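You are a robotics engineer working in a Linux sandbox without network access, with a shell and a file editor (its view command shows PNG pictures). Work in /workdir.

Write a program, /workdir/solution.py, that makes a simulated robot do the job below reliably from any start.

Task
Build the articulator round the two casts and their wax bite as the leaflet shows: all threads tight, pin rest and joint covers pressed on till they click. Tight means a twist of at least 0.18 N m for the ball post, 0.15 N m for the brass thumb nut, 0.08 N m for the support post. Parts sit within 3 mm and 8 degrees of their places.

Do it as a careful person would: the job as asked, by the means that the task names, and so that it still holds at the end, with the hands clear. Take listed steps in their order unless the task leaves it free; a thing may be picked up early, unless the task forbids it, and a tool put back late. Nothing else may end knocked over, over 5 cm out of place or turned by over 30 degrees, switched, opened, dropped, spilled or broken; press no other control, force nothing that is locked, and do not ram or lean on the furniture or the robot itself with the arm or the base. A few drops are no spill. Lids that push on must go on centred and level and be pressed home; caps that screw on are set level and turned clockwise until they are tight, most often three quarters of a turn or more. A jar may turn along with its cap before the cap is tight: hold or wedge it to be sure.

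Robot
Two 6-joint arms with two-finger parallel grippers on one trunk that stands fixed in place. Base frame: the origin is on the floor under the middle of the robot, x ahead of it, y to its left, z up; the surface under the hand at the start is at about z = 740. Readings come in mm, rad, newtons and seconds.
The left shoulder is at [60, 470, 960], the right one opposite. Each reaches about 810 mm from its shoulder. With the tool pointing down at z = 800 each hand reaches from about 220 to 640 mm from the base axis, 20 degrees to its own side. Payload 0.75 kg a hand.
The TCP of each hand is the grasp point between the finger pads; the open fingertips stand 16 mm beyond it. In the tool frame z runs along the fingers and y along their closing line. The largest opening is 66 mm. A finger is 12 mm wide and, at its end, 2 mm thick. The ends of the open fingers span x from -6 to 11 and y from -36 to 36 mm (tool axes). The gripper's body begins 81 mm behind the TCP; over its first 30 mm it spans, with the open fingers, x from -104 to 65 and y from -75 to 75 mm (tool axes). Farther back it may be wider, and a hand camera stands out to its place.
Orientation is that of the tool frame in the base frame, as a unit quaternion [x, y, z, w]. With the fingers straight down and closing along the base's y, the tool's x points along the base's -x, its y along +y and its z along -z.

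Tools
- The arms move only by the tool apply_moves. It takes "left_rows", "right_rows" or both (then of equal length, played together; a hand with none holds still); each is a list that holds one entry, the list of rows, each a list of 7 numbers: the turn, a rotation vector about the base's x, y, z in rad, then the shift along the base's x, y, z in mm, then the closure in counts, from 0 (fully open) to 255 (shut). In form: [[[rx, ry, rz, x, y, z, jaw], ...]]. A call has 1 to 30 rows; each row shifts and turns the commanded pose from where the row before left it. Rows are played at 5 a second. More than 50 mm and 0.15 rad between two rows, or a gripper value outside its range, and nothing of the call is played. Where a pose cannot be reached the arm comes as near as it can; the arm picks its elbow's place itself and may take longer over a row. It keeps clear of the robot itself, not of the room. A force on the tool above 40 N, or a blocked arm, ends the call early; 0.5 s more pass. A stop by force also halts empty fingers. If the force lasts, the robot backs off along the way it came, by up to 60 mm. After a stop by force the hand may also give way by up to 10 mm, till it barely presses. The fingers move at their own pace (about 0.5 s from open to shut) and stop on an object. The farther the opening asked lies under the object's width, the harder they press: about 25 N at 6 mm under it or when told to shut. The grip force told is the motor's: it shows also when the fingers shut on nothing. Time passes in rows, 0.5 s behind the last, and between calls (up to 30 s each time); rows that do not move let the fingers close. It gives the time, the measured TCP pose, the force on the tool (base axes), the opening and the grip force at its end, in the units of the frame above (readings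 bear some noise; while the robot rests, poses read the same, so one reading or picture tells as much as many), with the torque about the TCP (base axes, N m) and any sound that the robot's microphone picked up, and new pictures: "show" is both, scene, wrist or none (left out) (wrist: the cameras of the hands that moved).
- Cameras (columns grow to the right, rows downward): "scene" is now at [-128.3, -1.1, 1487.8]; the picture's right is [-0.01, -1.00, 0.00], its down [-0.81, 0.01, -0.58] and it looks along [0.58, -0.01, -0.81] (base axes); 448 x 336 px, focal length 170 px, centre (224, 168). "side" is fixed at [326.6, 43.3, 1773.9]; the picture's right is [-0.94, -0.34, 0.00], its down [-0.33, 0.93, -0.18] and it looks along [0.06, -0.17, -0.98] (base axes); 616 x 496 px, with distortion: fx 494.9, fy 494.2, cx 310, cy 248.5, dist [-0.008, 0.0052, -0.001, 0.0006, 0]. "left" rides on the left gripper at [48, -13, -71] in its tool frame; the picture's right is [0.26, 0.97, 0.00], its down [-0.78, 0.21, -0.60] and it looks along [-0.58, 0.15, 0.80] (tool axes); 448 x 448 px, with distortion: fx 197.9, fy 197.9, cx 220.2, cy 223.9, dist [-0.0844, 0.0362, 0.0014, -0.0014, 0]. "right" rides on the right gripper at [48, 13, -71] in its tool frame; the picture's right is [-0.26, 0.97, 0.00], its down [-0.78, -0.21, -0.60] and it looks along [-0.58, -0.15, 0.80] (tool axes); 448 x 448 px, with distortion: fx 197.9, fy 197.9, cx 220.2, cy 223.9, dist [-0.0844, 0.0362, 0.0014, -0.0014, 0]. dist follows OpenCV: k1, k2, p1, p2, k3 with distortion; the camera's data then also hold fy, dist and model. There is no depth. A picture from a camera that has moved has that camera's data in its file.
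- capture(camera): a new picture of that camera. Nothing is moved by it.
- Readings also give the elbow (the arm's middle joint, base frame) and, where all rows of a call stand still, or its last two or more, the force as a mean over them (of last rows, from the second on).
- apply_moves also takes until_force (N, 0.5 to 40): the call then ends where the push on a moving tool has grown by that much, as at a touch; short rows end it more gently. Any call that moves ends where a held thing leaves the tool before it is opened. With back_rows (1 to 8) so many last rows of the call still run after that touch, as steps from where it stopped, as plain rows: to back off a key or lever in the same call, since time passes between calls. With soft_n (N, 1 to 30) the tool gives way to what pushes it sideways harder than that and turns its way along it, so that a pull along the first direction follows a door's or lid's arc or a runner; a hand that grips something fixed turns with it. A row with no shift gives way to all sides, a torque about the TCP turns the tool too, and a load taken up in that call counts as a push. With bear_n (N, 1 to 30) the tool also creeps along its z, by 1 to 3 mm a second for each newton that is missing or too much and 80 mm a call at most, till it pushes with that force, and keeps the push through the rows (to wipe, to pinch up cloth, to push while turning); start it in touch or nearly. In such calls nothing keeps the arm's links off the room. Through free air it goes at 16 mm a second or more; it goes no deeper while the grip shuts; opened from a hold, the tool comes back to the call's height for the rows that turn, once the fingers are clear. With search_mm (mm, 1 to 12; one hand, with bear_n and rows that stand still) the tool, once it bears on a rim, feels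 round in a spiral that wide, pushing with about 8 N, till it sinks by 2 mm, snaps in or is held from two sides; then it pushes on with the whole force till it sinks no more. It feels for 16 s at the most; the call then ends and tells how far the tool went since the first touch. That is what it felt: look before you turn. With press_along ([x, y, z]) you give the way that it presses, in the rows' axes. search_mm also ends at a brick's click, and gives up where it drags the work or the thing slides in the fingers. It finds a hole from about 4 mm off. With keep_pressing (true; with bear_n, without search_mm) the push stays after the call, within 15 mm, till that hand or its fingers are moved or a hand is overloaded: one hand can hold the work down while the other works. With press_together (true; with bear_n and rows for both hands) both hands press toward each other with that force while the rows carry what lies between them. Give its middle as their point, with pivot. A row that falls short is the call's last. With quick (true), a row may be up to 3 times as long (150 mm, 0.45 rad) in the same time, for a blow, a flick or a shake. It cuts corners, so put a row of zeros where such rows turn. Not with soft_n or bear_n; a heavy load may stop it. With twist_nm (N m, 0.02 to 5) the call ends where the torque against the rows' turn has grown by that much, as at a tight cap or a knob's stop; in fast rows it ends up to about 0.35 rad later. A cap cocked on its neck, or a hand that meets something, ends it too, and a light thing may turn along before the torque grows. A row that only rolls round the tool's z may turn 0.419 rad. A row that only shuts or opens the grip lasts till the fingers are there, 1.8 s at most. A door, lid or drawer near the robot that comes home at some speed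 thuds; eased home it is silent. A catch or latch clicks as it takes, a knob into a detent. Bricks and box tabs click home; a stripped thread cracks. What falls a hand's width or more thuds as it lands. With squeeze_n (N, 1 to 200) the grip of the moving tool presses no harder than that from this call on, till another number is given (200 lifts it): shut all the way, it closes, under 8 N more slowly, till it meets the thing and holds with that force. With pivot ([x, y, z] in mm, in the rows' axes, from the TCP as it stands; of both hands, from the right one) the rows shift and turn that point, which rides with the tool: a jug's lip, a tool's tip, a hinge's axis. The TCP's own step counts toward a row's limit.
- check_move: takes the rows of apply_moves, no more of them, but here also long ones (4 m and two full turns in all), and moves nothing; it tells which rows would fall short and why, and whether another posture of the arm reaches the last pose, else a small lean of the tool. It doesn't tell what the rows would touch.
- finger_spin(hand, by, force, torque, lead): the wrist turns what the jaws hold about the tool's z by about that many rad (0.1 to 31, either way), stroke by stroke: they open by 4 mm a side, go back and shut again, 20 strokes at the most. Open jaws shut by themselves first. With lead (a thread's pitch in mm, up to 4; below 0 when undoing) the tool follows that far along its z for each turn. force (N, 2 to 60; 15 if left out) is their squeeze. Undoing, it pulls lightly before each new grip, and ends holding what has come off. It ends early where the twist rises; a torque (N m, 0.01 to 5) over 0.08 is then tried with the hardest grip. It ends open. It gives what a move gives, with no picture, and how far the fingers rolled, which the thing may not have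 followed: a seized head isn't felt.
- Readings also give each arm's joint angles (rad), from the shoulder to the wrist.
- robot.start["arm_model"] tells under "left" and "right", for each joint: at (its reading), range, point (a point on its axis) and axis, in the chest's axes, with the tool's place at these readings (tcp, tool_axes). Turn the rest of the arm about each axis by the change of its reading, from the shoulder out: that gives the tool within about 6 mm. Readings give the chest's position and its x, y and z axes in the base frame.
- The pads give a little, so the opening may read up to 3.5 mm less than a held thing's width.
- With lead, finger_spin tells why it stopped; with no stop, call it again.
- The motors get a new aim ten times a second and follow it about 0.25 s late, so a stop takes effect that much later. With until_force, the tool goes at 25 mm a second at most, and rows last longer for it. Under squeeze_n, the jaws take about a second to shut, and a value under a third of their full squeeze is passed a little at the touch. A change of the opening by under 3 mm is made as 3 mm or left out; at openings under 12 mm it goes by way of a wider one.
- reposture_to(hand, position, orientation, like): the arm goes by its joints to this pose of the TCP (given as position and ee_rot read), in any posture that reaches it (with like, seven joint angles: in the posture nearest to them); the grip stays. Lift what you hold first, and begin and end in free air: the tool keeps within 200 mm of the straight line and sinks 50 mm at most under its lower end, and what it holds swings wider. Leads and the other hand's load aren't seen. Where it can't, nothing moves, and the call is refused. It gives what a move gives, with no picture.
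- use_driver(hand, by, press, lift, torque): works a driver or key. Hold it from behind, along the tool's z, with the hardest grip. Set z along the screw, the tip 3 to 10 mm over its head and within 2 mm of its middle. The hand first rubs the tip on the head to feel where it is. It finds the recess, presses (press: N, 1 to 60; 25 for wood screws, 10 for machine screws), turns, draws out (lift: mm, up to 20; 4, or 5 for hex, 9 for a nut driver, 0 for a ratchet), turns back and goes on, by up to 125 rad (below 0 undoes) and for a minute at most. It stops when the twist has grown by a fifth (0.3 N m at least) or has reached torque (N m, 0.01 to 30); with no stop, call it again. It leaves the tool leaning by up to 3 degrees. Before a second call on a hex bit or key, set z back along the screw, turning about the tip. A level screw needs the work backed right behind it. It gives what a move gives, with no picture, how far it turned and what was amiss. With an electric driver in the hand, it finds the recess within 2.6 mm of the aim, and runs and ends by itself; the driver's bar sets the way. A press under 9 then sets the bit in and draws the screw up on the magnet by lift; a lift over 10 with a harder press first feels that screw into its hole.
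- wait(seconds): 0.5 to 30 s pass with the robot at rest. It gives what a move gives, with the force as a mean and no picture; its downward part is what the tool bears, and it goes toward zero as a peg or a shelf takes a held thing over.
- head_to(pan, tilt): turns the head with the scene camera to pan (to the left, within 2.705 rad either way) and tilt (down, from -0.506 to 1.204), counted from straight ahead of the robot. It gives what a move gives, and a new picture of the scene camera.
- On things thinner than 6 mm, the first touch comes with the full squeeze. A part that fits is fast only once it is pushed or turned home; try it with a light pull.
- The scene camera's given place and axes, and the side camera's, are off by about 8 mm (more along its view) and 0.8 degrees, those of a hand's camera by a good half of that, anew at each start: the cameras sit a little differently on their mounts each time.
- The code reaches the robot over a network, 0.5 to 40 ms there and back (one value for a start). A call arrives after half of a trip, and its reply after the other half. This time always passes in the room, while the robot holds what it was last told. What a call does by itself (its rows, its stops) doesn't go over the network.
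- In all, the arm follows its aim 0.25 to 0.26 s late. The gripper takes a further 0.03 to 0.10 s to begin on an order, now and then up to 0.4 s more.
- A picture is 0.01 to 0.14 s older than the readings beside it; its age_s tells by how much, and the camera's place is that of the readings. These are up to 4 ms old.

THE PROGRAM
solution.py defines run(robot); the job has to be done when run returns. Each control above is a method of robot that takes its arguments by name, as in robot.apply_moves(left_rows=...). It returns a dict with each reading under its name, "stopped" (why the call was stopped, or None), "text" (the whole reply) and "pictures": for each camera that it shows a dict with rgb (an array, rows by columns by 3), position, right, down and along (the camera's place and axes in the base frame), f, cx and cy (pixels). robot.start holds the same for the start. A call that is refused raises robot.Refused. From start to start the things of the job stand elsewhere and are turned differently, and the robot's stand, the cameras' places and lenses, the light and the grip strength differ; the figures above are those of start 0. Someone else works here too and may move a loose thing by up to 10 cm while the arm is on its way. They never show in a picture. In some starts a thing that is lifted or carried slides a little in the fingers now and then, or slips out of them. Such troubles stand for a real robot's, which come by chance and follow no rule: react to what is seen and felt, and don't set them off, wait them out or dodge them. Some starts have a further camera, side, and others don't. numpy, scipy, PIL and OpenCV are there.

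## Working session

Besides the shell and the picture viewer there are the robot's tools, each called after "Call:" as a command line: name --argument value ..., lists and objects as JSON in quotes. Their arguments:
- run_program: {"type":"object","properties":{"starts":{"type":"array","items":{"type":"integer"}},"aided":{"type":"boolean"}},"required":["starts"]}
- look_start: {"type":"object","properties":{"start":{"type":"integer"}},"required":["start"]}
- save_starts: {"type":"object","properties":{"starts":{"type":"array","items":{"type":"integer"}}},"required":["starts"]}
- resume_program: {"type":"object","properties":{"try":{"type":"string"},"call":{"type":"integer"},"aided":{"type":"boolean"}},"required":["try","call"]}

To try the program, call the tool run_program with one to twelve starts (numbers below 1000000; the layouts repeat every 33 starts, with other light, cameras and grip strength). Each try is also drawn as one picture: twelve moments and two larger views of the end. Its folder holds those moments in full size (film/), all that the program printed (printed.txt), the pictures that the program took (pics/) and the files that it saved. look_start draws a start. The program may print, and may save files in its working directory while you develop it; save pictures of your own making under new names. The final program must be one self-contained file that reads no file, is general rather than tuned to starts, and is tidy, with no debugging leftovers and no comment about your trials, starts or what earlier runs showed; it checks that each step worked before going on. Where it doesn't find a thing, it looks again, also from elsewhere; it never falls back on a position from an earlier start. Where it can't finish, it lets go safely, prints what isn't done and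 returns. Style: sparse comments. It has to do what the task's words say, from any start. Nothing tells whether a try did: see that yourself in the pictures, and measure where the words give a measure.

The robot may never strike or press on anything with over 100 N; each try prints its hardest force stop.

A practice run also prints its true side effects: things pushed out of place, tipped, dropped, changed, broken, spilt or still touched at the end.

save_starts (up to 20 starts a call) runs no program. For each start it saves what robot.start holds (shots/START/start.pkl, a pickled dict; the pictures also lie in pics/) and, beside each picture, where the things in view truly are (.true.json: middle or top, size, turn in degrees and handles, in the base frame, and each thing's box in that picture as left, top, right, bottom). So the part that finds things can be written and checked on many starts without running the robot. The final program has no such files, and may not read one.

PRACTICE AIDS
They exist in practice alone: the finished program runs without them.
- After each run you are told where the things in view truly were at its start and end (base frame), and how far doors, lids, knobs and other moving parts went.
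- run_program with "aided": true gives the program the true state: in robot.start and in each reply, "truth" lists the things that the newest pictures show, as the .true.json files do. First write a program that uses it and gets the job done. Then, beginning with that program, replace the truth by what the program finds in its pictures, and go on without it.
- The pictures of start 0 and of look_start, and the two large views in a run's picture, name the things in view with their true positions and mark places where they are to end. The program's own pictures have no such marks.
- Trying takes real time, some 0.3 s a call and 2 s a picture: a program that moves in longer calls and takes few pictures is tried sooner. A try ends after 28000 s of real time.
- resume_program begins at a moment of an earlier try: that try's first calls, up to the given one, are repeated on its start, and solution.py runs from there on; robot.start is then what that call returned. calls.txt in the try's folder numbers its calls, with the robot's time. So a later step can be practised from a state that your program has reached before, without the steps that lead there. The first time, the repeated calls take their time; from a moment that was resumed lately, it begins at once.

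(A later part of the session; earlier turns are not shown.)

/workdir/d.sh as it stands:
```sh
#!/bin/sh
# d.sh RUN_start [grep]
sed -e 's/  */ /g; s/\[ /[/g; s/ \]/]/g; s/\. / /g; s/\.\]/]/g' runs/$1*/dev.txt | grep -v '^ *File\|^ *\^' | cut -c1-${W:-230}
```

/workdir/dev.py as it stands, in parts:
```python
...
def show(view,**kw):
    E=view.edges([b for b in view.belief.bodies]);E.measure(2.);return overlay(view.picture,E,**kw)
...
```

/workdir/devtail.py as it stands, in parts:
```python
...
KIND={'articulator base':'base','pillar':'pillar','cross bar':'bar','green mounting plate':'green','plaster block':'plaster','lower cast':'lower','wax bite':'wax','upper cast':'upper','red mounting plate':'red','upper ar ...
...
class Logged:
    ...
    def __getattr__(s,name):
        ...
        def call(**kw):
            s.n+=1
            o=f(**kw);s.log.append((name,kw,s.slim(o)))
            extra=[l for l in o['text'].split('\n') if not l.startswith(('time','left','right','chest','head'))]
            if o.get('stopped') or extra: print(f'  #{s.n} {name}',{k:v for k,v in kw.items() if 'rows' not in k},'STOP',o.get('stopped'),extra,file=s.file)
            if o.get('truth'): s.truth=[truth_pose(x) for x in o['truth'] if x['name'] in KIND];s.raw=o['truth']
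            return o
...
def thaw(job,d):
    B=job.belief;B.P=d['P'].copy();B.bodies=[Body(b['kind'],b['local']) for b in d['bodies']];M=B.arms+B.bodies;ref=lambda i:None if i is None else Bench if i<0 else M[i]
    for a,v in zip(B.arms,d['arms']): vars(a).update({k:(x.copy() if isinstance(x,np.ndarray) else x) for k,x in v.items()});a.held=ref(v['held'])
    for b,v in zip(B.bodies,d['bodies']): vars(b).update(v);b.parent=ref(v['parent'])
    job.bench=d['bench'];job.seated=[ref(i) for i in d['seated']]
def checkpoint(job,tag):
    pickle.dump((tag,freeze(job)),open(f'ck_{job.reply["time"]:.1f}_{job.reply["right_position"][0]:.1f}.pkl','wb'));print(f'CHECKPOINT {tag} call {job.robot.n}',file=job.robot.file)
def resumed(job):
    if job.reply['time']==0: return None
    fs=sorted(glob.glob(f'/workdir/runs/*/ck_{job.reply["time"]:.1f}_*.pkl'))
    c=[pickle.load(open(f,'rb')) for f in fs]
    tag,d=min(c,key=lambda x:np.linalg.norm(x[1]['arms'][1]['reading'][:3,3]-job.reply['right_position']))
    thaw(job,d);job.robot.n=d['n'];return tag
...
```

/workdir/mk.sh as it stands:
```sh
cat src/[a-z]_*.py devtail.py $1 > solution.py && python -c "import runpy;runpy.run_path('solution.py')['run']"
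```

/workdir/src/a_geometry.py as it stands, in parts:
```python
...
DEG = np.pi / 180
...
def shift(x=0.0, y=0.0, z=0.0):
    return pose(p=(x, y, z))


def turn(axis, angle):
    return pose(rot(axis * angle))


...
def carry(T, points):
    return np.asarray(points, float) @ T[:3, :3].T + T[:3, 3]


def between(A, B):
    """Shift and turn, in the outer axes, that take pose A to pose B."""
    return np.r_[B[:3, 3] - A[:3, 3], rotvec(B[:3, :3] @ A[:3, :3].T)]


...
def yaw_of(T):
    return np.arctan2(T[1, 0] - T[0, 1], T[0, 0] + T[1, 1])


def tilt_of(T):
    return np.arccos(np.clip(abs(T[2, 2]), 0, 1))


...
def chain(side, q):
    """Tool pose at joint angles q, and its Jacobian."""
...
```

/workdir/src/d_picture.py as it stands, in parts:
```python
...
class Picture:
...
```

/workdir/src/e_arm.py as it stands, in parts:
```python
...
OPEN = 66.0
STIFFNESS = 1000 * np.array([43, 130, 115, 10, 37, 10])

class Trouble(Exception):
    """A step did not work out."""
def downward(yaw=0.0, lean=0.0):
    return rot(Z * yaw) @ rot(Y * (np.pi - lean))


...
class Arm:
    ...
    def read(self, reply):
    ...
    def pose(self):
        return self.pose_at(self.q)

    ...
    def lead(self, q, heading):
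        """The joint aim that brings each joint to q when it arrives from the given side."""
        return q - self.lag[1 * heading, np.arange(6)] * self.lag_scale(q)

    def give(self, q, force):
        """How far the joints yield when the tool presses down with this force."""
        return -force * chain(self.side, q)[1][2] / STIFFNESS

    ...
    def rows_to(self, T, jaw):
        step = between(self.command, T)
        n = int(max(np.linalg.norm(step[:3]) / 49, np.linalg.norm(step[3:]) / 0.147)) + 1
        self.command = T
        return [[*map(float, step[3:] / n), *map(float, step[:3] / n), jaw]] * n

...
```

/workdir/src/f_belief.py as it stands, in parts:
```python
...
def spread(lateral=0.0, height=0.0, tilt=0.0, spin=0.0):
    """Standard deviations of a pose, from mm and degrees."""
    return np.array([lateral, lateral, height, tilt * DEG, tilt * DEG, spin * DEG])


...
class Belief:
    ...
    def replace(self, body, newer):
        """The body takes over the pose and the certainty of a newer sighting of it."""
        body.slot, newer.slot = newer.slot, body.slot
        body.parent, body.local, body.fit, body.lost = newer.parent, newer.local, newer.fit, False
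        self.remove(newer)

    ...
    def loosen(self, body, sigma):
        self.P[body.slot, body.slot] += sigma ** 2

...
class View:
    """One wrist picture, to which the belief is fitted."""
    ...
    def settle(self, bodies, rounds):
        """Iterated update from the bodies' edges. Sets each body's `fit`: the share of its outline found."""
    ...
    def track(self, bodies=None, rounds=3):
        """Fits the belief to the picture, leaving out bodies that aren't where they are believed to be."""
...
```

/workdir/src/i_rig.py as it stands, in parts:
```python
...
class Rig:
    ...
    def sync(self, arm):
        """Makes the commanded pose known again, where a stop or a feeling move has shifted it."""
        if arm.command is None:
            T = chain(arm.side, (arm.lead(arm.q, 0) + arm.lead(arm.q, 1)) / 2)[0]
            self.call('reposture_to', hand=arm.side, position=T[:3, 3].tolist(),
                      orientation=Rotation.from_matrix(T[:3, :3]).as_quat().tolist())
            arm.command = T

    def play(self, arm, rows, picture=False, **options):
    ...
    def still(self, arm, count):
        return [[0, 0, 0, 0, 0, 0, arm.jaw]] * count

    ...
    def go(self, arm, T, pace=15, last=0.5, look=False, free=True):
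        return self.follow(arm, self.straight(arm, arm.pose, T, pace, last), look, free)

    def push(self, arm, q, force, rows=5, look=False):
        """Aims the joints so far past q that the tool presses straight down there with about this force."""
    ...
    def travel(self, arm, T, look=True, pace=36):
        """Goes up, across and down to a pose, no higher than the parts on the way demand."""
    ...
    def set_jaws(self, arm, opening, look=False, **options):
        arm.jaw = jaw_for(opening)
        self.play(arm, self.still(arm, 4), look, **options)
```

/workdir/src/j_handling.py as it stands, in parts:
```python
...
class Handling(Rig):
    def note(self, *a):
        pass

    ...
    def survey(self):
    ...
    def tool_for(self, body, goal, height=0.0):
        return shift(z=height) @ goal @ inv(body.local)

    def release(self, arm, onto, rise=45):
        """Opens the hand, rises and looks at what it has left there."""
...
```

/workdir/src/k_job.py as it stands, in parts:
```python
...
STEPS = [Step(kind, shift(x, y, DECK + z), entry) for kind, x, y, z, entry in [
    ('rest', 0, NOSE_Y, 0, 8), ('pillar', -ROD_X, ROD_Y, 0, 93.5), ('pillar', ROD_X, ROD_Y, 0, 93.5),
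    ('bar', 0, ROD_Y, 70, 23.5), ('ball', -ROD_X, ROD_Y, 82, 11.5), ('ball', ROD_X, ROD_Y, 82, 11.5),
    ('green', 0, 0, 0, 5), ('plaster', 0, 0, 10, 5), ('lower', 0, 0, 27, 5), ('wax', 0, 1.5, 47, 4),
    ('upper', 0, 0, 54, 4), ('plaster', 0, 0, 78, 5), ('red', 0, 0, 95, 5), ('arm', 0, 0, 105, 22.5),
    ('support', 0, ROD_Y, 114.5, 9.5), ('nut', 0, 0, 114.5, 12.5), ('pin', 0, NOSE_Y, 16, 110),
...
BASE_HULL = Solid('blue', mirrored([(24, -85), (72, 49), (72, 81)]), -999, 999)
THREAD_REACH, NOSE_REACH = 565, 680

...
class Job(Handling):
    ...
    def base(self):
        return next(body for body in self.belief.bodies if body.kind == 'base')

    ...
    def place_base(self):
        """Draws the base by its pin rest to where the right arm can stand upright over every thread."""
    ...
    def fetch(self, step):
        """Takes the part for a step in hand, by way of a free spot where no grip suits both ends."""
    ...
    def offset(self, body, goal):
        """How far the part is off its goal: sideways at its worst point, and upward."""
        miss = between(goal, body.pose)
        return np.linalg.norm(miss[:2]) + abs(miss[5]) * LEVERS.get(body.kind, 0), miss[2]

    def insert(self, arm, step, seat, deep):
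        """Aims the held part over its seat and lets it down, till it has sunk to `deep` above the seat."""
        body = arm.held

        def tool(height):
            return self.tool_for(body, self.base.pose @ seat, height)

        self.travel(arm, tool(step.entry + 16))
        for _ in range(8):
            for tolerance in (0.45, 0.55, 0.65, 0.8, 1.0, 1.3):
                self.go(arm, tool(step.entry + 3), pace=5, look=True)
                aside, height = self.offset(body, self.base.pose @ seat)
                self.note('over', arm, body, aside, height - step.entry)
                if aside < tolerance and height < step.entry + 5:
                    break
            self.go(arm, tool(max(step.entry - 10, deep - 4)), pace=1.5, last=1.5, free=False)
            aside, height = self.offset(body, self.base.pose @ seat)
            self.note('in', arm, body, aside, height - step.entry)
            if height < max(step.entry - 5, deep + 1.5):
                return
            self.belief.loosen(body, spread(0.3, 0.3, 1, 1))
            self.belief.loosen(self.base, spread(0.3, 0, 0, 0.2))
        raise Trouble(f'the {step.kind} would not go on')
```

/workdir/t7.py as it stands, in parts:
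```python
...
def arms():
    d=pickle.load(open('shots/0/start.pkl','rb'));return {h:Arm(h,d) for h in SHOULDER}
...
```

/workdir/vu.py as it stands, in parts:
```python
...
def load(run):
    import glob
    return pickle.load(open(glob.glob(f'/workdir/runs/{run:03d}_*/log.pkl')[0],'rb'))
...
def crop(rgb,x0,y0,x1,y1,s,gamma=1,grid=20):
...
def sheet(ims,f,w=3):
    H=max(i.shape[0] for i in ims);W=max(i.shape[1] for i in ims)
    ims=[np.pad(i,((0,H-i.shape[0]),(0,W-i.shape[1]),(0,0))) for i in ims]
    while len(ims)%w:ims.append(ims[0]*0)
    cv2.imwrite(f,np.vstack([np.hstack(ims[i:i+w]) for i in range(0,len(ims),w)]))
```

```bash
cd /workdir && cat >> dev.py <<'E'
def looks(run):
    d=glob.glob(f'/workdir/runs/{run}*')[0] if '_' not in str(run) else f'/workdir/runs/{run}'
    L=pickle.load(open(d+'/looks.pkl','rb'));log=pickle.load(open(d+'/log.pkl','rb'))
    fs=sorted(f for f in glob.glob(d+'/pics/*.png'))
    allp=[(h,p) for n,kw,o in log[1:] for h,p in o['pictures'].items()]
    return d,L,log,fs
E
ls runs/012_start8/pics | grep png | tr '\n' ' '; head -3 runs/012_start8/calls.txt | cut -c1-150; sed -n 12,22p runs/012_start8/calls.txt | cut -c1-120; python - <<'E'
import pickle
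log=pickle.load(open('/workdir/runs/012_start8/log.pkl','rb'))
print(log[6][2]['text']);print([k for k in log[6][2]])
print(log[24][2]['text'][:1200])
E
```

```text
016_left.png 020_right.png 022_right.png 023_right.png 025_right.png 026_right.png 027_right.png 029_right.png 030_right.png 032_right.png 033_right.png 034_right.png 036_right.png 038_right.png 040_right.png 041_right.png 042_right.png 048_right.png 055_right.png 059_right.png 062_right.png 063_right.png 065_right.png 066_right.png 067_right.png 069_right.png 070_right.png 071_right.png 076_right.png 078_right.png 079_right.png 081_right.png 082_right.png 083_right.png 084_right.png 086_right.png 087_right.png 090_right.png 092_right.png 1 1.6 s reposture_to
2 6.5 s apply_moves
3 7.3 s reposture_to
12 45.3 s apply_moves
13 51.4 s apply_moves
14 54.3 s apply_moves
15 57.1 s apply_moves
16 59.1 s apply_moves
17 60.9 s apply_moves
18 63.8 s apply_moves
19 67.7 s apply_moves
20 70.1 s apply_moves
21 71.9 s apply_moves
22 73.5 s apply_moves
time: 60.9
left_position: [322.2, 330.6, 998.4]
left_ee_rot: [0.209, 0.978, 0.021, -0.014]
left_ft_force: [6.6, -4.4, 1.8]
left_mean force: [6.3, -4.11, 1.55]
left_ft_torque: [0.14, 0.13, 0.02]
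left_gripper_width: 66.0
left_grasp_force: 0.1
left_joint angles: [0.51, -0.155, 0.0, 1.953, -0.031, 1.384, 0.094]
left_elbow: [71.1, 464.1, 1265.9]
right_position: [344.1, -199.0, 760.6]
right_ee_rot: [-0.596, 0.803, 0.016, 0.012]
right_ft_force: [4.3, 4.9, 0.0]
right_mean force: [4.63, 4.91, -0.79]
right_ft_torque: [-0.17, 0.12, 0.08]
right_gripper_width: 32.9
right_grasp_force: 30.4
right_joint angles: [0.747, 0.51, 0.0, 1.95, 0.047, 0.658, -0.571]
right_elbow: [205.1, -335.0, 1193.0]
right joints allow a turn about the tool's z of: [3.491, -2.443]
chest position: [-0.0, 0.0, 960.0]
chest axes: [[1.0, 0.0, 0.0], [0.0, 1.0, 0.0], [0.0, 0.0, 1.0]]
head pan, tilt: [-0.276, 0.799]
['stopped', 'text', 'time', 'left_position', 'left_ee_rot', 'left_ft_force', 'left_mean force', 'left_ft_torque', 'left_gripper_width', 'left_grasp_force', 'left_joint angles', 'left_elbow', 'right_position', 'right_ee_rot', 'right_ft_force', 'right_mean force', 'right_ft_torque', 'right_gripper_width', 'right_grasp_force', 'right_joint angles', 'right_elbow', "right joints allow a turn about the tool's z of", 'chest position', 'chest axes', 'head pan, tilt', 'truth', 'pictures']
time: 100.7
left_position: [322.4, 331.0, 998.6]
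left_ee_rot: [0.209, 0.978, 0.022, -0.014]
left_ft_force: [2.4, -0.8, 1.3]
left_mean force: [6.42, -3.41, 0.88]
left_ft_torque: [0.07, 0.19, 0.02]
left_gripper_width: 66.0
left_grasp_force: 0.0
left_joint angles: [0.51, -0.155, 0.0, 1.953, -0.033, 1.384, 0.094]
left_elbow: [71.1, 464.1, 1265.9]
right_position: [443.9, -156.0, 773.3]
right_ee_rot: [-0.345, 0.938, 0.027, 0.039]
right_ft_force: [-0.9, -1.3, 6.7]
right_mean force: [17.14, 11.92, 33.46]
right_ft_torque: [0.05, 0.16, -0.01]
right_gripper_width: 32.4
right_grasp_force: 29.6
right_joint angles: [0.674, 0.695, 0.0, 1.52, 0.038, 0.836, -0.054]
right_elbow: [246.0, -321.0, 1152.0]
right joints allow a turn about the tool's z of: [2.967, -2.967]
chest position: [-0.1, 0.0, 960.0]
chest axes: [[1.0, 0.0, 0.0001], [0.0, 1.0, 0.0], [-0.0001, 0.0, 1.0]]
head pan, tilt: [-0.276, 0.799]
stops so far: 1, the hardest at 40 N
stopped in row 7 (right hand): the force on the tool passed its limit at 40 N (the readings are from after the stop); the commanded pose is now the measured one
```

```bash
cd /workdir && python - <<'E'
s=open('dev.py').read()
s=s[:s.index('def looks(run)')]+'''
exec(open('/workdir/devtail.py').read().split('class Logged')[0].split('def truth_pose')[0])
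_t=open('/workdir/devtail.py').read();exec(_t[_t.index('def freeze'):_t.index('def checkpoint')])
class Run:
    def __init__(s,run):
        s.d=d=sorted(glob.glob(f'/workdir/runs/{run}*'))[0] if not os.path.isdir(f'/workdir/runs/{run}') else f'/workdir/runs/{run}'
        s.L=pickle.load(open(d+'/looks.pkl','rb'));s.log=pickle.load(open(d+'/log.pkl','rb'))
        fs=sorted(glob.glob(d+'/pics/*.png'));s.first=min(l[0] for l in s.L);n0=s.L[-1][0]
        pics=[(i,h) for i,(n,kw,o) in enumerate(s.log) if i for h in sorted(o['pictures'])]
        s.file=dict(zip(pics,fs[-len(pics):]));s.off=s.L[-1][0]-max(i for i,h in pics)
        if s.L[0][0]==0: s.off=0;s.file[0,'right']=d+'/pics/000_right.png'
    def view(s,n,track=False):
        n_,side,st,pd=[l for l in s.L if l[0]==n][-1]
        class R: start=s.log[0][2]
        R.start={**R.start};j=Job(R);st=dict(st);st['P']=st['P'].astype(float);thaw(j,st)
        rgb=cv2.imread(s.file[n-s.off,side])[:,:,::-1]
        pic=Picture(dict(rgb=rgb,f=pd['focal'][0],fy=pd['focal'][1],cx=pd['centre'][0],cy=pd['centre'][1],dist=pd['dist']))
        v=View(j.belief,j.arms[side],pic);v.job=j
        if track:v.track()
        return v
    def truth(s,n,kind):
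        return [x for x in s.log[n-s.off][2].get('truth',[]) if KIND.get(x['name'],x['name'])==kind]
np.set_printoptions(precision=2,suppress=True,linewidth=200)
'''
open('dev.py','w').write(s)
s=open('devtail.py').read()
s=s.replace("not l.startswith(('time','left','right','chest','head'))","not l.startswith(('time','left','right','chest','head','stops so far','stopped'))")
open('devtail.py','w').write(s)
E
python - <<'E'
import sys;sys.path.insert(0,'/workdir')
from dev import *
r=Run('012');ims=[]
for n in (24,26,33,44):
    v=r.view(n,True);ims.append(show(v,s=3,box=(120,130,330,360)))
for n in (24,26,33,44):
    v=r.view(n);ims.append(crop(v.picture.rgb.astype(np.uint8),120,130,330,360,3,.8,0)[::-1,::-1])
sheet([cv2.resize(i,None,fx=.7,fy=.7,interpolation=cv2.INTER_AREA) for i in ims],'/workdir/v/a.png',4)
E
```

```text
(no output)
```

View /workdir/v/a.png

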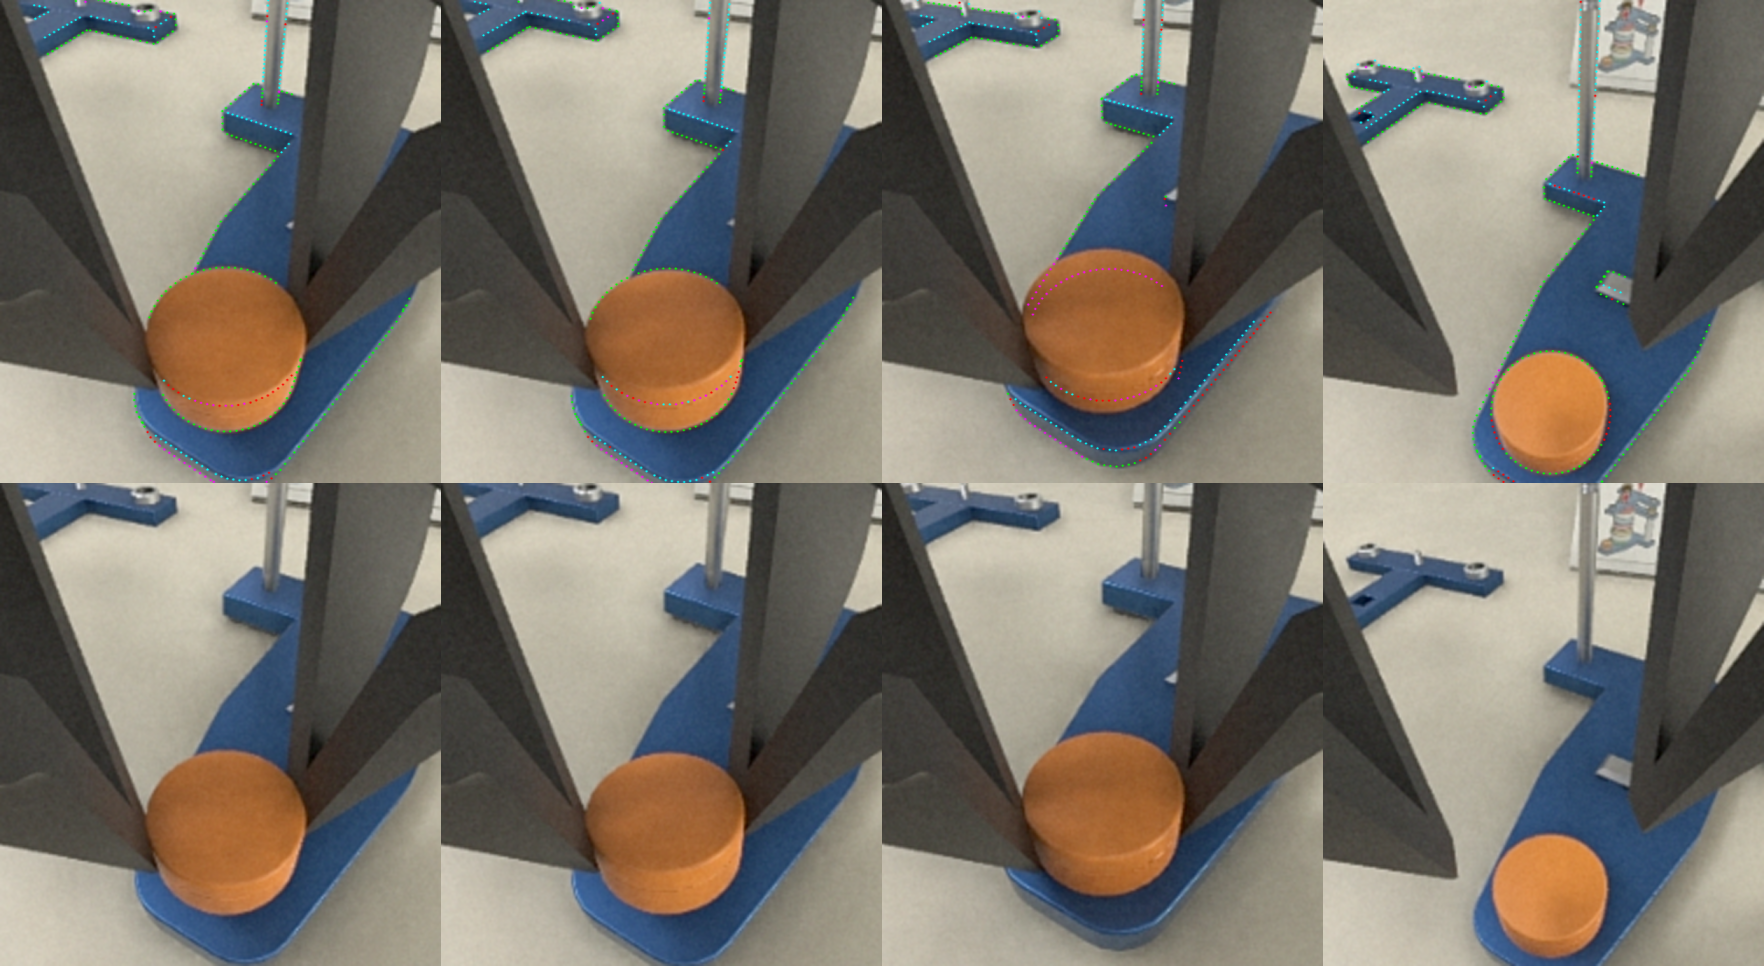

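```bash
cd /workdir && python - <<'E'
import sys;sys.path.insert(0,'/workdir')
from dev import *
r=Run('012');print(r.off,[(k[0]+r.off,f[-13:-10]) for k,f in r.file.items()][:20])
for n in (24,25,26,27,29,30):print(n,r.truth(n,'rest'))
ims=[crop(cv2.imread(f'{r.d}/pics/{k:03d}_right.png')[:,:,::-1],170,130,280,240,4,.8,0)[::-1,::-1] for k in (36,38,40,42)]
sheet(ims,'/workdir/v/a.png',4)
E
```

```text
11 [(13, '020'), (14, '022'), (15, '023'), (16, '025'), (17, '026'), (18, '027'), (19, '029'), (20, '030'), (21, '032'), (22, '033'), (23, '034'), (24, '036'), (26, '038'), (27, '040'), (28, '041'), (29, '042'), (33, '048'), (39, '055'), (42, '059'), (44, '062')]
24 [{'name': 'pin rest', 'centre': [445.0, -156.0, 774.0], 'size': [34.0, 34.0, 16.0], 'yaw': -136.0, 'tilt': 0, 'foot_top_z': [766.0, 782.0]}]
25 [{'name': 'pin rest', 'centre': [446.0, -155.0, 769.0], 'size': [34.0, 34.0, 16.0], 'yaw': -135.0, 'tilt': 9, 'foot_top_z': [758.0, 780.0]}]
26 [{'name': 'pin rest', 'centre': [445.0, -156.0, 772.0], 'size': [34.0, 34.0, 16.0], 'yaw': -134.0, 'tilt': 10, 'foot_top_z': [761.0, 783.0]}]
27 [{'name': 'pin rest', 'centre': [445.0, -155.0, 773.0], 'size': [34.0, 34.0, 16.0], 'yaw': -134.0, 'tilt': 8, 'foot_top_z': [763.0, 784.0]}]
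29 [{'name': 'pin rest', 'centre': [445.0, -156.0, 773.0], 'size': [34.0, 34.0, 16.0], 'yaw': -135.0, 'tilt': 7, 'foot_top_z': [763.0, 783.0]}]
30 [{'name': 'pin rest', 'centre': [445.0, -157.0, 764.0], 'size': [34.0, 34.0, 16.0], 'yaw': -134.0, 'tilt': 4, 'foot_top_z': [755.0, 774.0]}]
```

View /workdir/v/a.png

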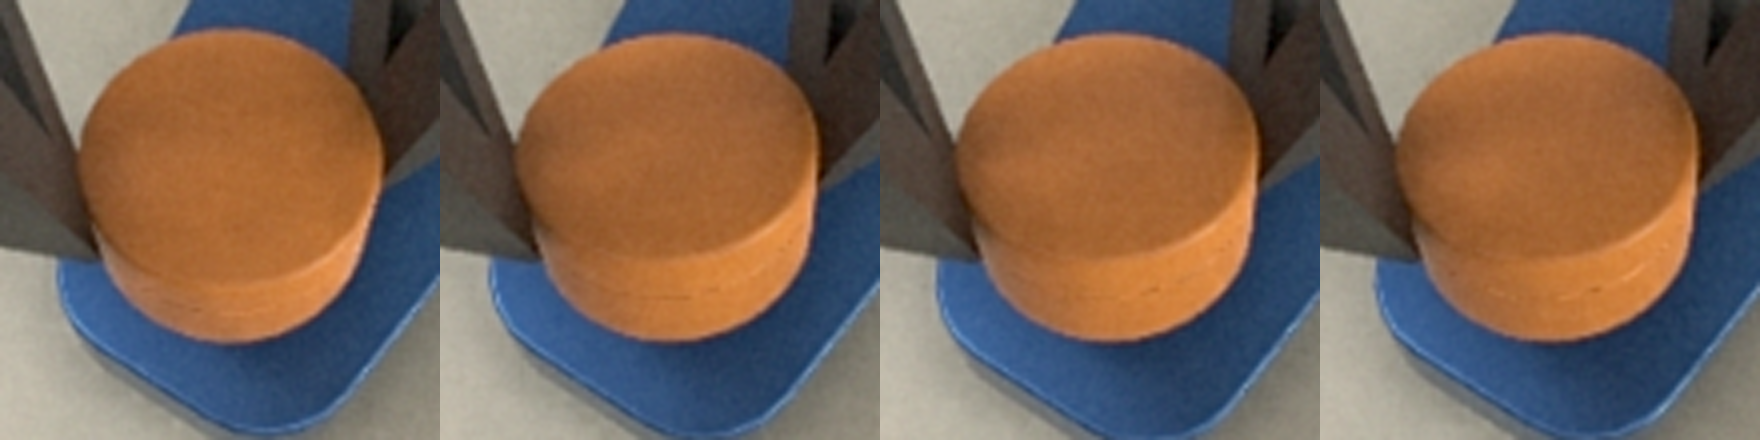

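```bash
cd /workdir && python - <<'E'
p='src/k_job.py';s=open(p).read()
a=s.index('    def insert(')
s=s[:a]+'''    def insert(self, arm, step, seat):
        """Aims the held part over its seat and lets it down gently, till it has entered."""
        body = arm.held

        def tool(height):
            return self.tool_for(body, self.base.pose @ seat, step.entry + height)

        self.travel(arm, tool(16))
        for _ in range(10):
            for tolerance in (0.4, 0.5, 0.6, 0.7, 0.8, 1.0, 1.3):
                self.go(arm, tool(2.5), pace=5, look=True)
                aside, height = self.offset(body, self.base.pose @ seat)
                self.note('over', arm, body, aside, height - step.entry)
                if aside < tolerance and height < step.entry + 4:
                    break
            for depth, enough in ((3, 2.2), (5.5, 2.8)):
                self.go(arm, tool(-depth), pace=1.2, last=1.2, free=False)
                aside, height = self.offset(body, self.base.pose @ seat)
                self.note('in', arm, body, aside, height - step.entry)
                if height < step.entry - enough:
                    return
            self.belief.loosen(body, spread(0.3, 0.3, 1, 1))
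            self.belief.loosen(self.base, spread(0.3, 0, 0, 0.2))
            self.go(arm, tool(7), pace=5, last=2)
        raise Trouble(f'the {step.kind} would not go on')

    def press_home(self, arm, body):
        """Presses on a cap with shut fingertips, harder and harder, till it clicks."""
        R = downward(yaw_of(arm.pose @ turn(Y, np.pi)))

        def tool(height):
            return pose(R, carry(body.pose, (0, 0, body.shape.height + height)) - R @ FINGERTIPS)

        self.set_jaws(arm, 0)
        for height in (12, 4):
            self.go(arm, tool(height), look=True)
        self.go(arm, tool(-5), pace=1.5, last=1.5, free=False)
        for force in (6, 12, 17, 22, 26):
            self.push(arm, arm.q, force)
            self.note('push', arm, body, force, self.reply['right_mean force'], between(tool(0), arm.pose)[:3])
            if 'click' in self.reply['text']:
                break
'''
s=s.replace("THREAD_REACH,","FINGERTIPS = np.array([3.7, 0, 16])\nTHREAD_REACH,",1)
open(p,'w').write(s)
E
cat > ex5.py <<'E'
def main(robot):
    job=Job(robot);tag=resumed(job)
    if tag is None:
        job.survey();checkpoint(job,'surveyed')
    step=STEPS[0]
    plan=job.fetch(step);arm=plan.arm;body=arm.held
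    seat=step.seat@plan.spin
    job.insert(arm,step,seat)
    job.go(arm,job.tool_for(body,job.base.pose@seat,-2),pace=1.5,last=1.5,free=False);job.note('down',arm,body)
    job.release(arm,job.base,30);job.note('released',arm,body)
    job.press_home(arm,body)
    rec=[]
    q=arm.q.copy();g=arm.give(q,1)
    for f1,f2,f4 in [(8,8,0),(20,20,0),(8,8,0),(20,20,0),(14,14,0),(14,24,0),(14,4,0),(14,24,0),(14,14,0),(14,14,.02),(14,14,-.02),(14,14,.02),(14,14,0),(4,4,0)]:
        aim=arm.lead(q+g*[0,f1,f2,1,f1,1]+[0,0,0,0,f4,0],0)
        job.sync(arm);job.play(arm,arm.rows_to(chain('right',aim)[0],arm.jaw)+job.still(arm,5))
        r=job.reply;J=chain('right',arm.q)[1];tau=J.T@np.r_[r['right_mean force'],1000*np.array(r['right_ft_torque'])]
        print(f1,f2,f4,'dq',(aim-arm.q)*1000,'mv',(arm.q-q)*1000,'tau',tau/100,'F',np.array(r['right_mean force']),file=robot.file)
    job.push(arm,arm.q,0)
    job.go(arm,shift(z=30)@arm.pose,last=4,look=True);job.note('pressed',arm,body)
    job.seated.append(body);checkpoint(job,'rest done')
    job.place_base();job.note('placed',None,job.base);checkpoint(job,'based')
E
sh mk.sh ex5.py
```

```text
(no output)
```

Call:
resume_program --try "011_start8" --call 11 --aided true

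```text
start 8: the program ran to its end; ended at 103 s after 25 calls; force stops 1, the hardest at 40 N; side effects: none; picture: runs/013_start8/film.png
truly, at the start (base frame, mm): articulator base middle [506.0, -162.0, 794.0], turned -95.0 degrees; pillar middle [528.0, 185.0, 781.0], turned -90.0 degrees; pillar middle [476.0, 185.0, 781.0], turned -90.0 degrees; cross bar middle [400.0, 37.0, 746.0], turned -106.0 degrees; green mounting plate middle [349.0, -412.0, 747.0], turned -80.0 degrees; plaster block middle [568.0, -308.0, 751.0], turned -88.0 degrees; lower cast middle [490.0, -389.0, 752.0], turned -77.0 degrees; wax bite middle [377.0, -301.0, 745.0], turned -56.0 degrees; upper cast middle [458.0, -298.0, 754.0], turned -88.0 degrees; plaster block middle [504.0, -504.0, 751.0], turned -99.0 degrees; red mounting plate middle [621.0, -436.0, 756.0], turned -88.0 degrees; upper arm middle [587.0, 63.0, 751.0], turned -90.0 degrees; guide pin middle [579.0, 186.0, 812.0], turned -90.0 degrees; ball post middle [475.0, 6.0, 758.0], turned -90.0 degrees; ball post middle [317.0, -133.0, 758.0], turned -89.0 degrees; pin rest middle [344.0, -205.0, 748.0], turned -102.0 degrees
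truly, at the end (base frame, mm): articulator base middle [505.0, -162.0, 794.0], turned -94.0 degrees; pillar middle [528.0, 185.0, 781.0], turned -90.0 degrees; pillar middle [476.0, 185.0, 781.0], turned -90.0 degrees; cross bar middle [400.0, 37.0, 746.0], turned -106.0 degrees; green mounting plate middle [349.0, -412.0, 747.0], turned -80.0 degrees; plaster block middle [568.0, -308.0, 751.0], turned -88.0 degrees; lower cast middle [490.0, -389.0, 752.0], turned -77.0 degrees; wax bite middle [377.0, -301.0, 745.0], turned -56.0 degrees; upper cast middle [458.0, -298.0, 754.0], turned -88.0 degrees; plaster block middle [504.0, -504.0, 751.0], turned -99.0 degrees; red mounting plate middle [621.0, -436.0, 756.0], turned -88.0 degrees; upper arm middle [587.0, 63.0, 751.0], turned -90.0 degrees; guide pin middle [579.0, 186.0, 812.0], turned -90.0 degrees; ball post middle [475.0, 6.0, 758.0], turned -90.0 degrees; ball post middle [317.0, -133.0, 758.0], turned -89.0 degrees; pin rest middle [445.0, -158.0, 763.0], turned -139.0 degrees
ress_home(arm,body)
    ~~~~~~~~~~~~~~^^^^^^^^^^
  File "solution.py", line 1716, in press_home
    self.note('push', arm, body, force, self.reply['right_mean force'], between(tool(0), arm.pose)[:3])
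                                        ~~~~~~~~~~^^^^^^^^^^^^^^^^^^^^
KeyError: 'right_mean force'
```

```bash
cd /workdir && ./d.sh 013 | grep -v 'aim \|hover ball\|lifted\|shut ball'
```

```text
#13 52s hover rest fit 1.0 W[344.5 -201.6 740] y-1.5 t0.0 TRUE[344 -205 740] y-102 t0 r w49.9 lean0 F[2 0 2]
#16 59s shut rest fit 0.91 W[344.2 -201.4 740] y-1.9 t0.1 TRUE[344 -205 740] y-102 t0 r w32.9 lean0 F[1 1 5]
#19 68s over rest fit 0.89 B[-0.4 -62.7 25.2] y60.0 t0.5 TRUE[-0.7 -63.4 24] y-40 t0 r w32.9 lean0 F[1 3 3] 0.4 2.73
#20 71s in rest fit 0.89 B[-0.7 -62.2 21.8] y59.9 t0.1 TRUE[-0.7 -62.4 21] y-40 t6 r w32.9 lean0 F[1 2 11] 0.87 -0.75
#21 73s in rest fit 0.89 B[-0.9 -61.9 21] y60.1 t0.2 TRUE[-0.7 -62.4 21] y-39 t9 r w32.9 lean1 F[1 2 11] 1.21 -1.45
#23 76s over rest fit 0.84 B[1 -61 25.4] y60.1 t2.0 TRUE[0.1 -60.3 25] y-40 t9 r w32.9 lean0 F[-7 -6 2] 1.96 2.86
#24 78s over rest fit 0.81 B[-0 -63.5 24.7] y59.8 t0.9 TRUE[-1.7 -63.4 24] y-40 t9 r w32.9 lean2 F[7 7 -3] 0.75 2.17
#25 80s over rest fit 0.82 B[-0.2 -62.8 25.2] y59.8 t0.6 TRUE[-0.8 -62.4 24] y-40 t8 r w32.9 lean3 F[7 5 -4] 0.2 2.71
#26 83s in rest fit 0.82 B[0.5 -63.1 19.5] y60.0 t0.2 TRUE[-0.8 -62.4 19] y-40 t8 r w32.9 lean3 F[0 1 3] 0.6 -2.99
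#27 85s down rest fit 0.82 B[0.3 -62.8 17.3] y60.0 t0.0 TRUE[-0.8 -62.4 17] y-40 t6 r w32.9 lean3 F[-3 -3 11]
#29 88s released rest fit 0.95 B[0.8 -62.8 16.8] y60.5 t0.9 TRUE[0.2 -62.3 16] y-45 t0 r w44.9 lean4 F[-1 -0 -5]
#34 99s push rest fit 0.96 B[0.7 -62.9 16.9] y61.7 t0.4 TRUE[0.2 -62.3 16] y-45 t0 r w0.0 lean0 F[7 6 18] 6 [6.69, 5.5, 18.31] [-0.8 -0.1 -0]
 #35 apply_moves {} STOP None ['heard: snap']
#35 101s push rest fit 0.96 B[0.7 -62.9 16.9] y61.7 t0.4 TRUE[0.2 -62.3 15] y-45 t0 r w0.0 lean0 F[2 3 22] 12 [3.82, 3.73, 21.8] [-1.1 -0.3 -0.9]
 #36 apply_moves {} STOP stopped in row 6 (right hand): the force on the tool passed its limit at 40 N (the readings are from after the stop); the commanded pose is now the measured one []
Traceback (most recent call last):
KeyError: 'right_mean force'
```

```bash
cd /workdir && cat > ex6.py <<'E'
def main(robot):
    job=Job(robot);arm=job.arms['right'];arm.jaw=255
    q=arm.q.copy();g=arm.give(q,1);print('g',g*1000,file=robot.file)
    for f1,f2,f4 in [(0,0,0),(-2,-2,0),(-4,-4,0),(-2,-2,0),(0,0,0),(1,1,0),(2,2,0),(4,4,0),(6,6,0),(8,8,0),(10,10,0),(6,6,0),(2,2,0),(6,6,0),(6,12,0),(6,0,0),(6,12,0),(6,6,0),(6,6,.02),(6,6,-.02),(6,6,.02),(6,6,0),(0,0,0),(-3,-3,0),(-6,-6,0),(-9,-9,0)]:
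        aim=arm.lead(q+g*[0,f1,f2,1,f1,1]+[0,0,0,0,f4,0],0)
        job.sync(arm);job.play(arm,arm.rows_to(chain('right',aim)[0],arm.jaw)+job.still(arm,5))
        r=job.reply;F=np.array(r.get('right_mean force',r['right_ft_force']));J=chain('right',arm.q)[1];tau=J.T@np.r_[F,1000*np.array(r['right_ft_torque'])]
        print(f1,f2,f4,'dq',((aim-arm.q)*1000)[[1,2,4]].round(),'mv',((arm.q-q)*1000)[[1,2,4]],'tau',(tau/1000)[[1,2,4]],'F',F.round(),file=robot.file)
E
sh mk.sh ex6.py
```

```text
(no output)
```

Call:
resume_program --try "013_start8" --call 35

```text
start 8: the program ran to its end; ended at 147 s after 27 calls; force stops 0; side effects: none; picture: runs/014_start8/film.png
truly, at the start (base frame, mm): articulator base middle [506.0, -162.0, 794.0], turned -95.0 degrees; pillar middle [528.0, 185.0, 781.0], turned -90.0 degrees; pillar middle [476.0, 185.0, 781.0], turned -90.0 degrees; cross bar middle [400.0, 37.0, 746.0], turned -106.0 degrees; green mounting plate middle [349.0, -412.0, 747.0], turned -80.0 degrees; plaster block middle [568.0, -308.0, 751.0], turned -88.0 degrees; lower cast middle [490.0, -389.0, 752.0], turned -77.0 degrees; wax bite middle [377.0, -301.0, 745.0], turned -56.0 degrees; upper cast middle [458.0, -298.0, 754.0], turned -88.0 degrees; plaster block middle [504.0, -504.0, 751.0], turned -99.0 degrees; red mounting plate middle [621.0, -436.0, 756.0], turned -88.0 degrees; upper arm middle [587.0, 63.0, 751.0], turned -90.0 degrees; guide pin middle [579.0, 186.0, 812.0], turned -90.0 degrees; ball post middle [475.0, 6.0, 758.0], turned -90.0 degrees; ball post middle [317.0, -133.0, 758.0], turned -89.0 degrees; pin rest middle [344.0, -205.0, 748.0], turned -102.0 degrees
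truly, at the end (base frame, mm): articulator base middle [505.0, -162.0, 794.0], turned -94.0 degrees; pillar middle [528.0, 185.0, 781.0], turned -90.0 degrees; pillar middle [476.0, 185.0, 781.0], turned -90.0 degrees; cross bar middle [400.0, 37.0, 746.0], turned -106.0 degrees; green mounting plate middle [349.0, -412.0, 747.0], turned -80.0 degrees; plaster block middle [568.0, -308.0, 751.0], turned -88.0 degrees; lower cast middle [490.0, -389.0, 752.0], turned -77.0 degrees; wax bite middle [377.0, -301.0, 745.0], turned -56.0 degrees; upper cast middle [458.0, -298.0, 754.0], turned -88.0 degrees; plaster block middle [504.0, -504.0, 751.0], turned -99.0 degrees; red mounting plate middle [621.0, -436.0, 756.0], turned -88.0 degrees; upper arm middle [587.0, 63.0, 751.0], turned -90.0 degrees; guide pin middle [579.0, 186.0, 812.0], turned -90.0 degrees; ball post middle [475.0, 6.0, 758.0], turned -90.0 degrees; ball post middle [317.0, -133.0, 758.0], turned -89.0 degrees; pin rest middle [445.0, -158.0, 763.0], turned -139.0 degrees
```

```bash
cd /workdir && ./d.sh 014
```

```text
g [-0 3.8 2.2 -0.5 0.1 0]
0 0 0 dq [-7 5 3] mv [-1.1 0.8 -1.1] tau [-5 -3.9 -1] F [4 3 9]
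-2 -2 0 dq [-13 -1 4] mv [-2 2.3 -2.1] tau [-3.5 -2.2 -0.4] F [1 0 6]
-4 -4 0 dq [-22 -1 -5] mv [-0.5 -1.5 6.3] tau [0.2 0.4 0.3] F [-0 -0 0]
-2 -2 0 dq [-14 1 1] mv [-0.9 0.3 0.6] tau [-4.6 -4.4 -1.4] F [6 5 7]
0 0 0 dq [-7 6 1] mv [-0.9 0.2 0.7] tau [-5.3 -4.4 -1.3] F [5 4 9]
1 1 0 dq [-1 5 5] mv [-2.5 3.3 -2.8] tau [-6 -4.2 -0.9] F [3 2 11]
2 2 0 dq [3 7 5] mv [-2.5 3.3 -2.8] tau [-6.2 -5.2 -1.4] F [6 5 10]
4 4 0 dq [10 12 5] mv [-2.3 3.4 -3] tau [-9.1 -7.2 -1.8] F [8 6 16]
6 6 0 dq [18 16 6] mv [-2.3 3.4 -3] tau [-9.7 -6.1 -1] F [3 2 18]
8 8 0 dq [28 15 13] mv [-5.2 9 -10.1] tau [-11.4 -7.8 -1.6] F [5 4 20]
10 10 0 dq [36 20 13] mv [-4.8 8.7 -10.2] tau [-12.8 -9.5 -2.3] F [8 6 22]
6 6 0 dq [21 10 13] mv [-5.2 9.1 -10.2] tau [-9.4 -6.3 -1.3] F [4 3 17]
2 2 0 dq [5 3 3] mv [-5 7.8 -0.9] tau [-3.7 -1.8 0] F [-0 -0 7]
6 6 0 dq [21 10 7] mv [-5.5 9.6 -4.1] tau [-9.9 -7.6 -1.7] F [8 6 17]
6 12 0 dq [23 19 10] mv [-7.7 13.4 -7.7] tau [-9.9 -7.5 -1.9] F [7 5 17]
6 0 0 dq [19 1 0] mv [-3.3 5.2 2.4] tau [-6.3 -1.6 1.1] F [-5 -4 15]
6 12 0 dq [23 20 10] mv [-7.5 13.1 -7.6] tau [-10.9 -9.7 -2.9] F [12 9 17]
6 6 0 dq [23 6 11] mv [-7.9 13.8 -7.9] tau [-7.2 -4.4 -0.7] F [2 1 13]
6 6 0.02 dq [22 7 24] mv [-6.6 12 -1.1] tau [-8.2 -6.5 -2] F [6 5 13]
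6 6 -0.02 dq [24 4 -10] mv [-8.3 15.8 -7.5] tau [-10.4 -5.4 0.3] F [2 -0 22]
6 6 0.02 dq [24 4 27] mv [-8.1 15 -4.4] tau [-8.2 -6.8 -2.1] F [7 5 13]
6 6 0 dq [23 6 0] mv [-7.3 13.7 2.4] tau [-8.2 -4 0.2] F [-0 -1 17]
0 0 0 dq [-2 -4 -6] mv [-5.9 10.2 7.7] tau [-2.3 1.9 2.2] F [-9 -8 8]
-3 -3 0 dq [-13 -9 -3] mv [-6.1 7.8 4.5] tau [0.2 2 1.5] F [-5 -5 2]
-6 -6 0 dq [-25 -9 -2] mv [-5.6 1.5 3.4] tau [1.1 1.7 0.9] F [-3 -3 -0]
-9 -9 0 dq [-35 -8 -3] mv [-6.9 -6.3 3.8] tau [1.7 2 0.7] F [-3 -3 -2]
```

```bash
cd /workdir && sed -i 's/STIFFNESS = 1000 \* np.array(\[43, 130, 115, 10, 37, 10\])/STIFFNESS = 1000 * np.array([43, 215, 235, 10, 45, 10])/' src/e_arm.py && python - <<'E'
import sys;sys.path.insert(0,'/workdir')
from dev import *
ims=[]
for run,n,box in (('011',25,(110,110,340,340)),('011',27,(110,110,340,340)),('013',18,(110,110,340,340)),('013',29,(110,110,340,340))):
    r=Run(run);v=r.view(n,True);b=v.job.base
    v.belief.loosen(b,spread(1,1,1,1));v.settle([b],4);print(b.fit,b.pose[:3,3],tilt_of(b.pose)/DEG)
    ims.append(show(v,s=4,box=box))
sheet(ims,'/workdir/v/a.png',2)
E
```

```text
0.8494335122242097 [ 509.96 -160.56  740.1 ] 0.24753586320420756
0.7995935991871983 [ 510.   -160.52  740.03] 0.18165033973112926
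0.8872832369942196 [ 510.08 -160.62  739.84] 0.44083955720032436
0.8417721518987341 [ 510.03 -160.81  739.81] 0.3473295282971995
```

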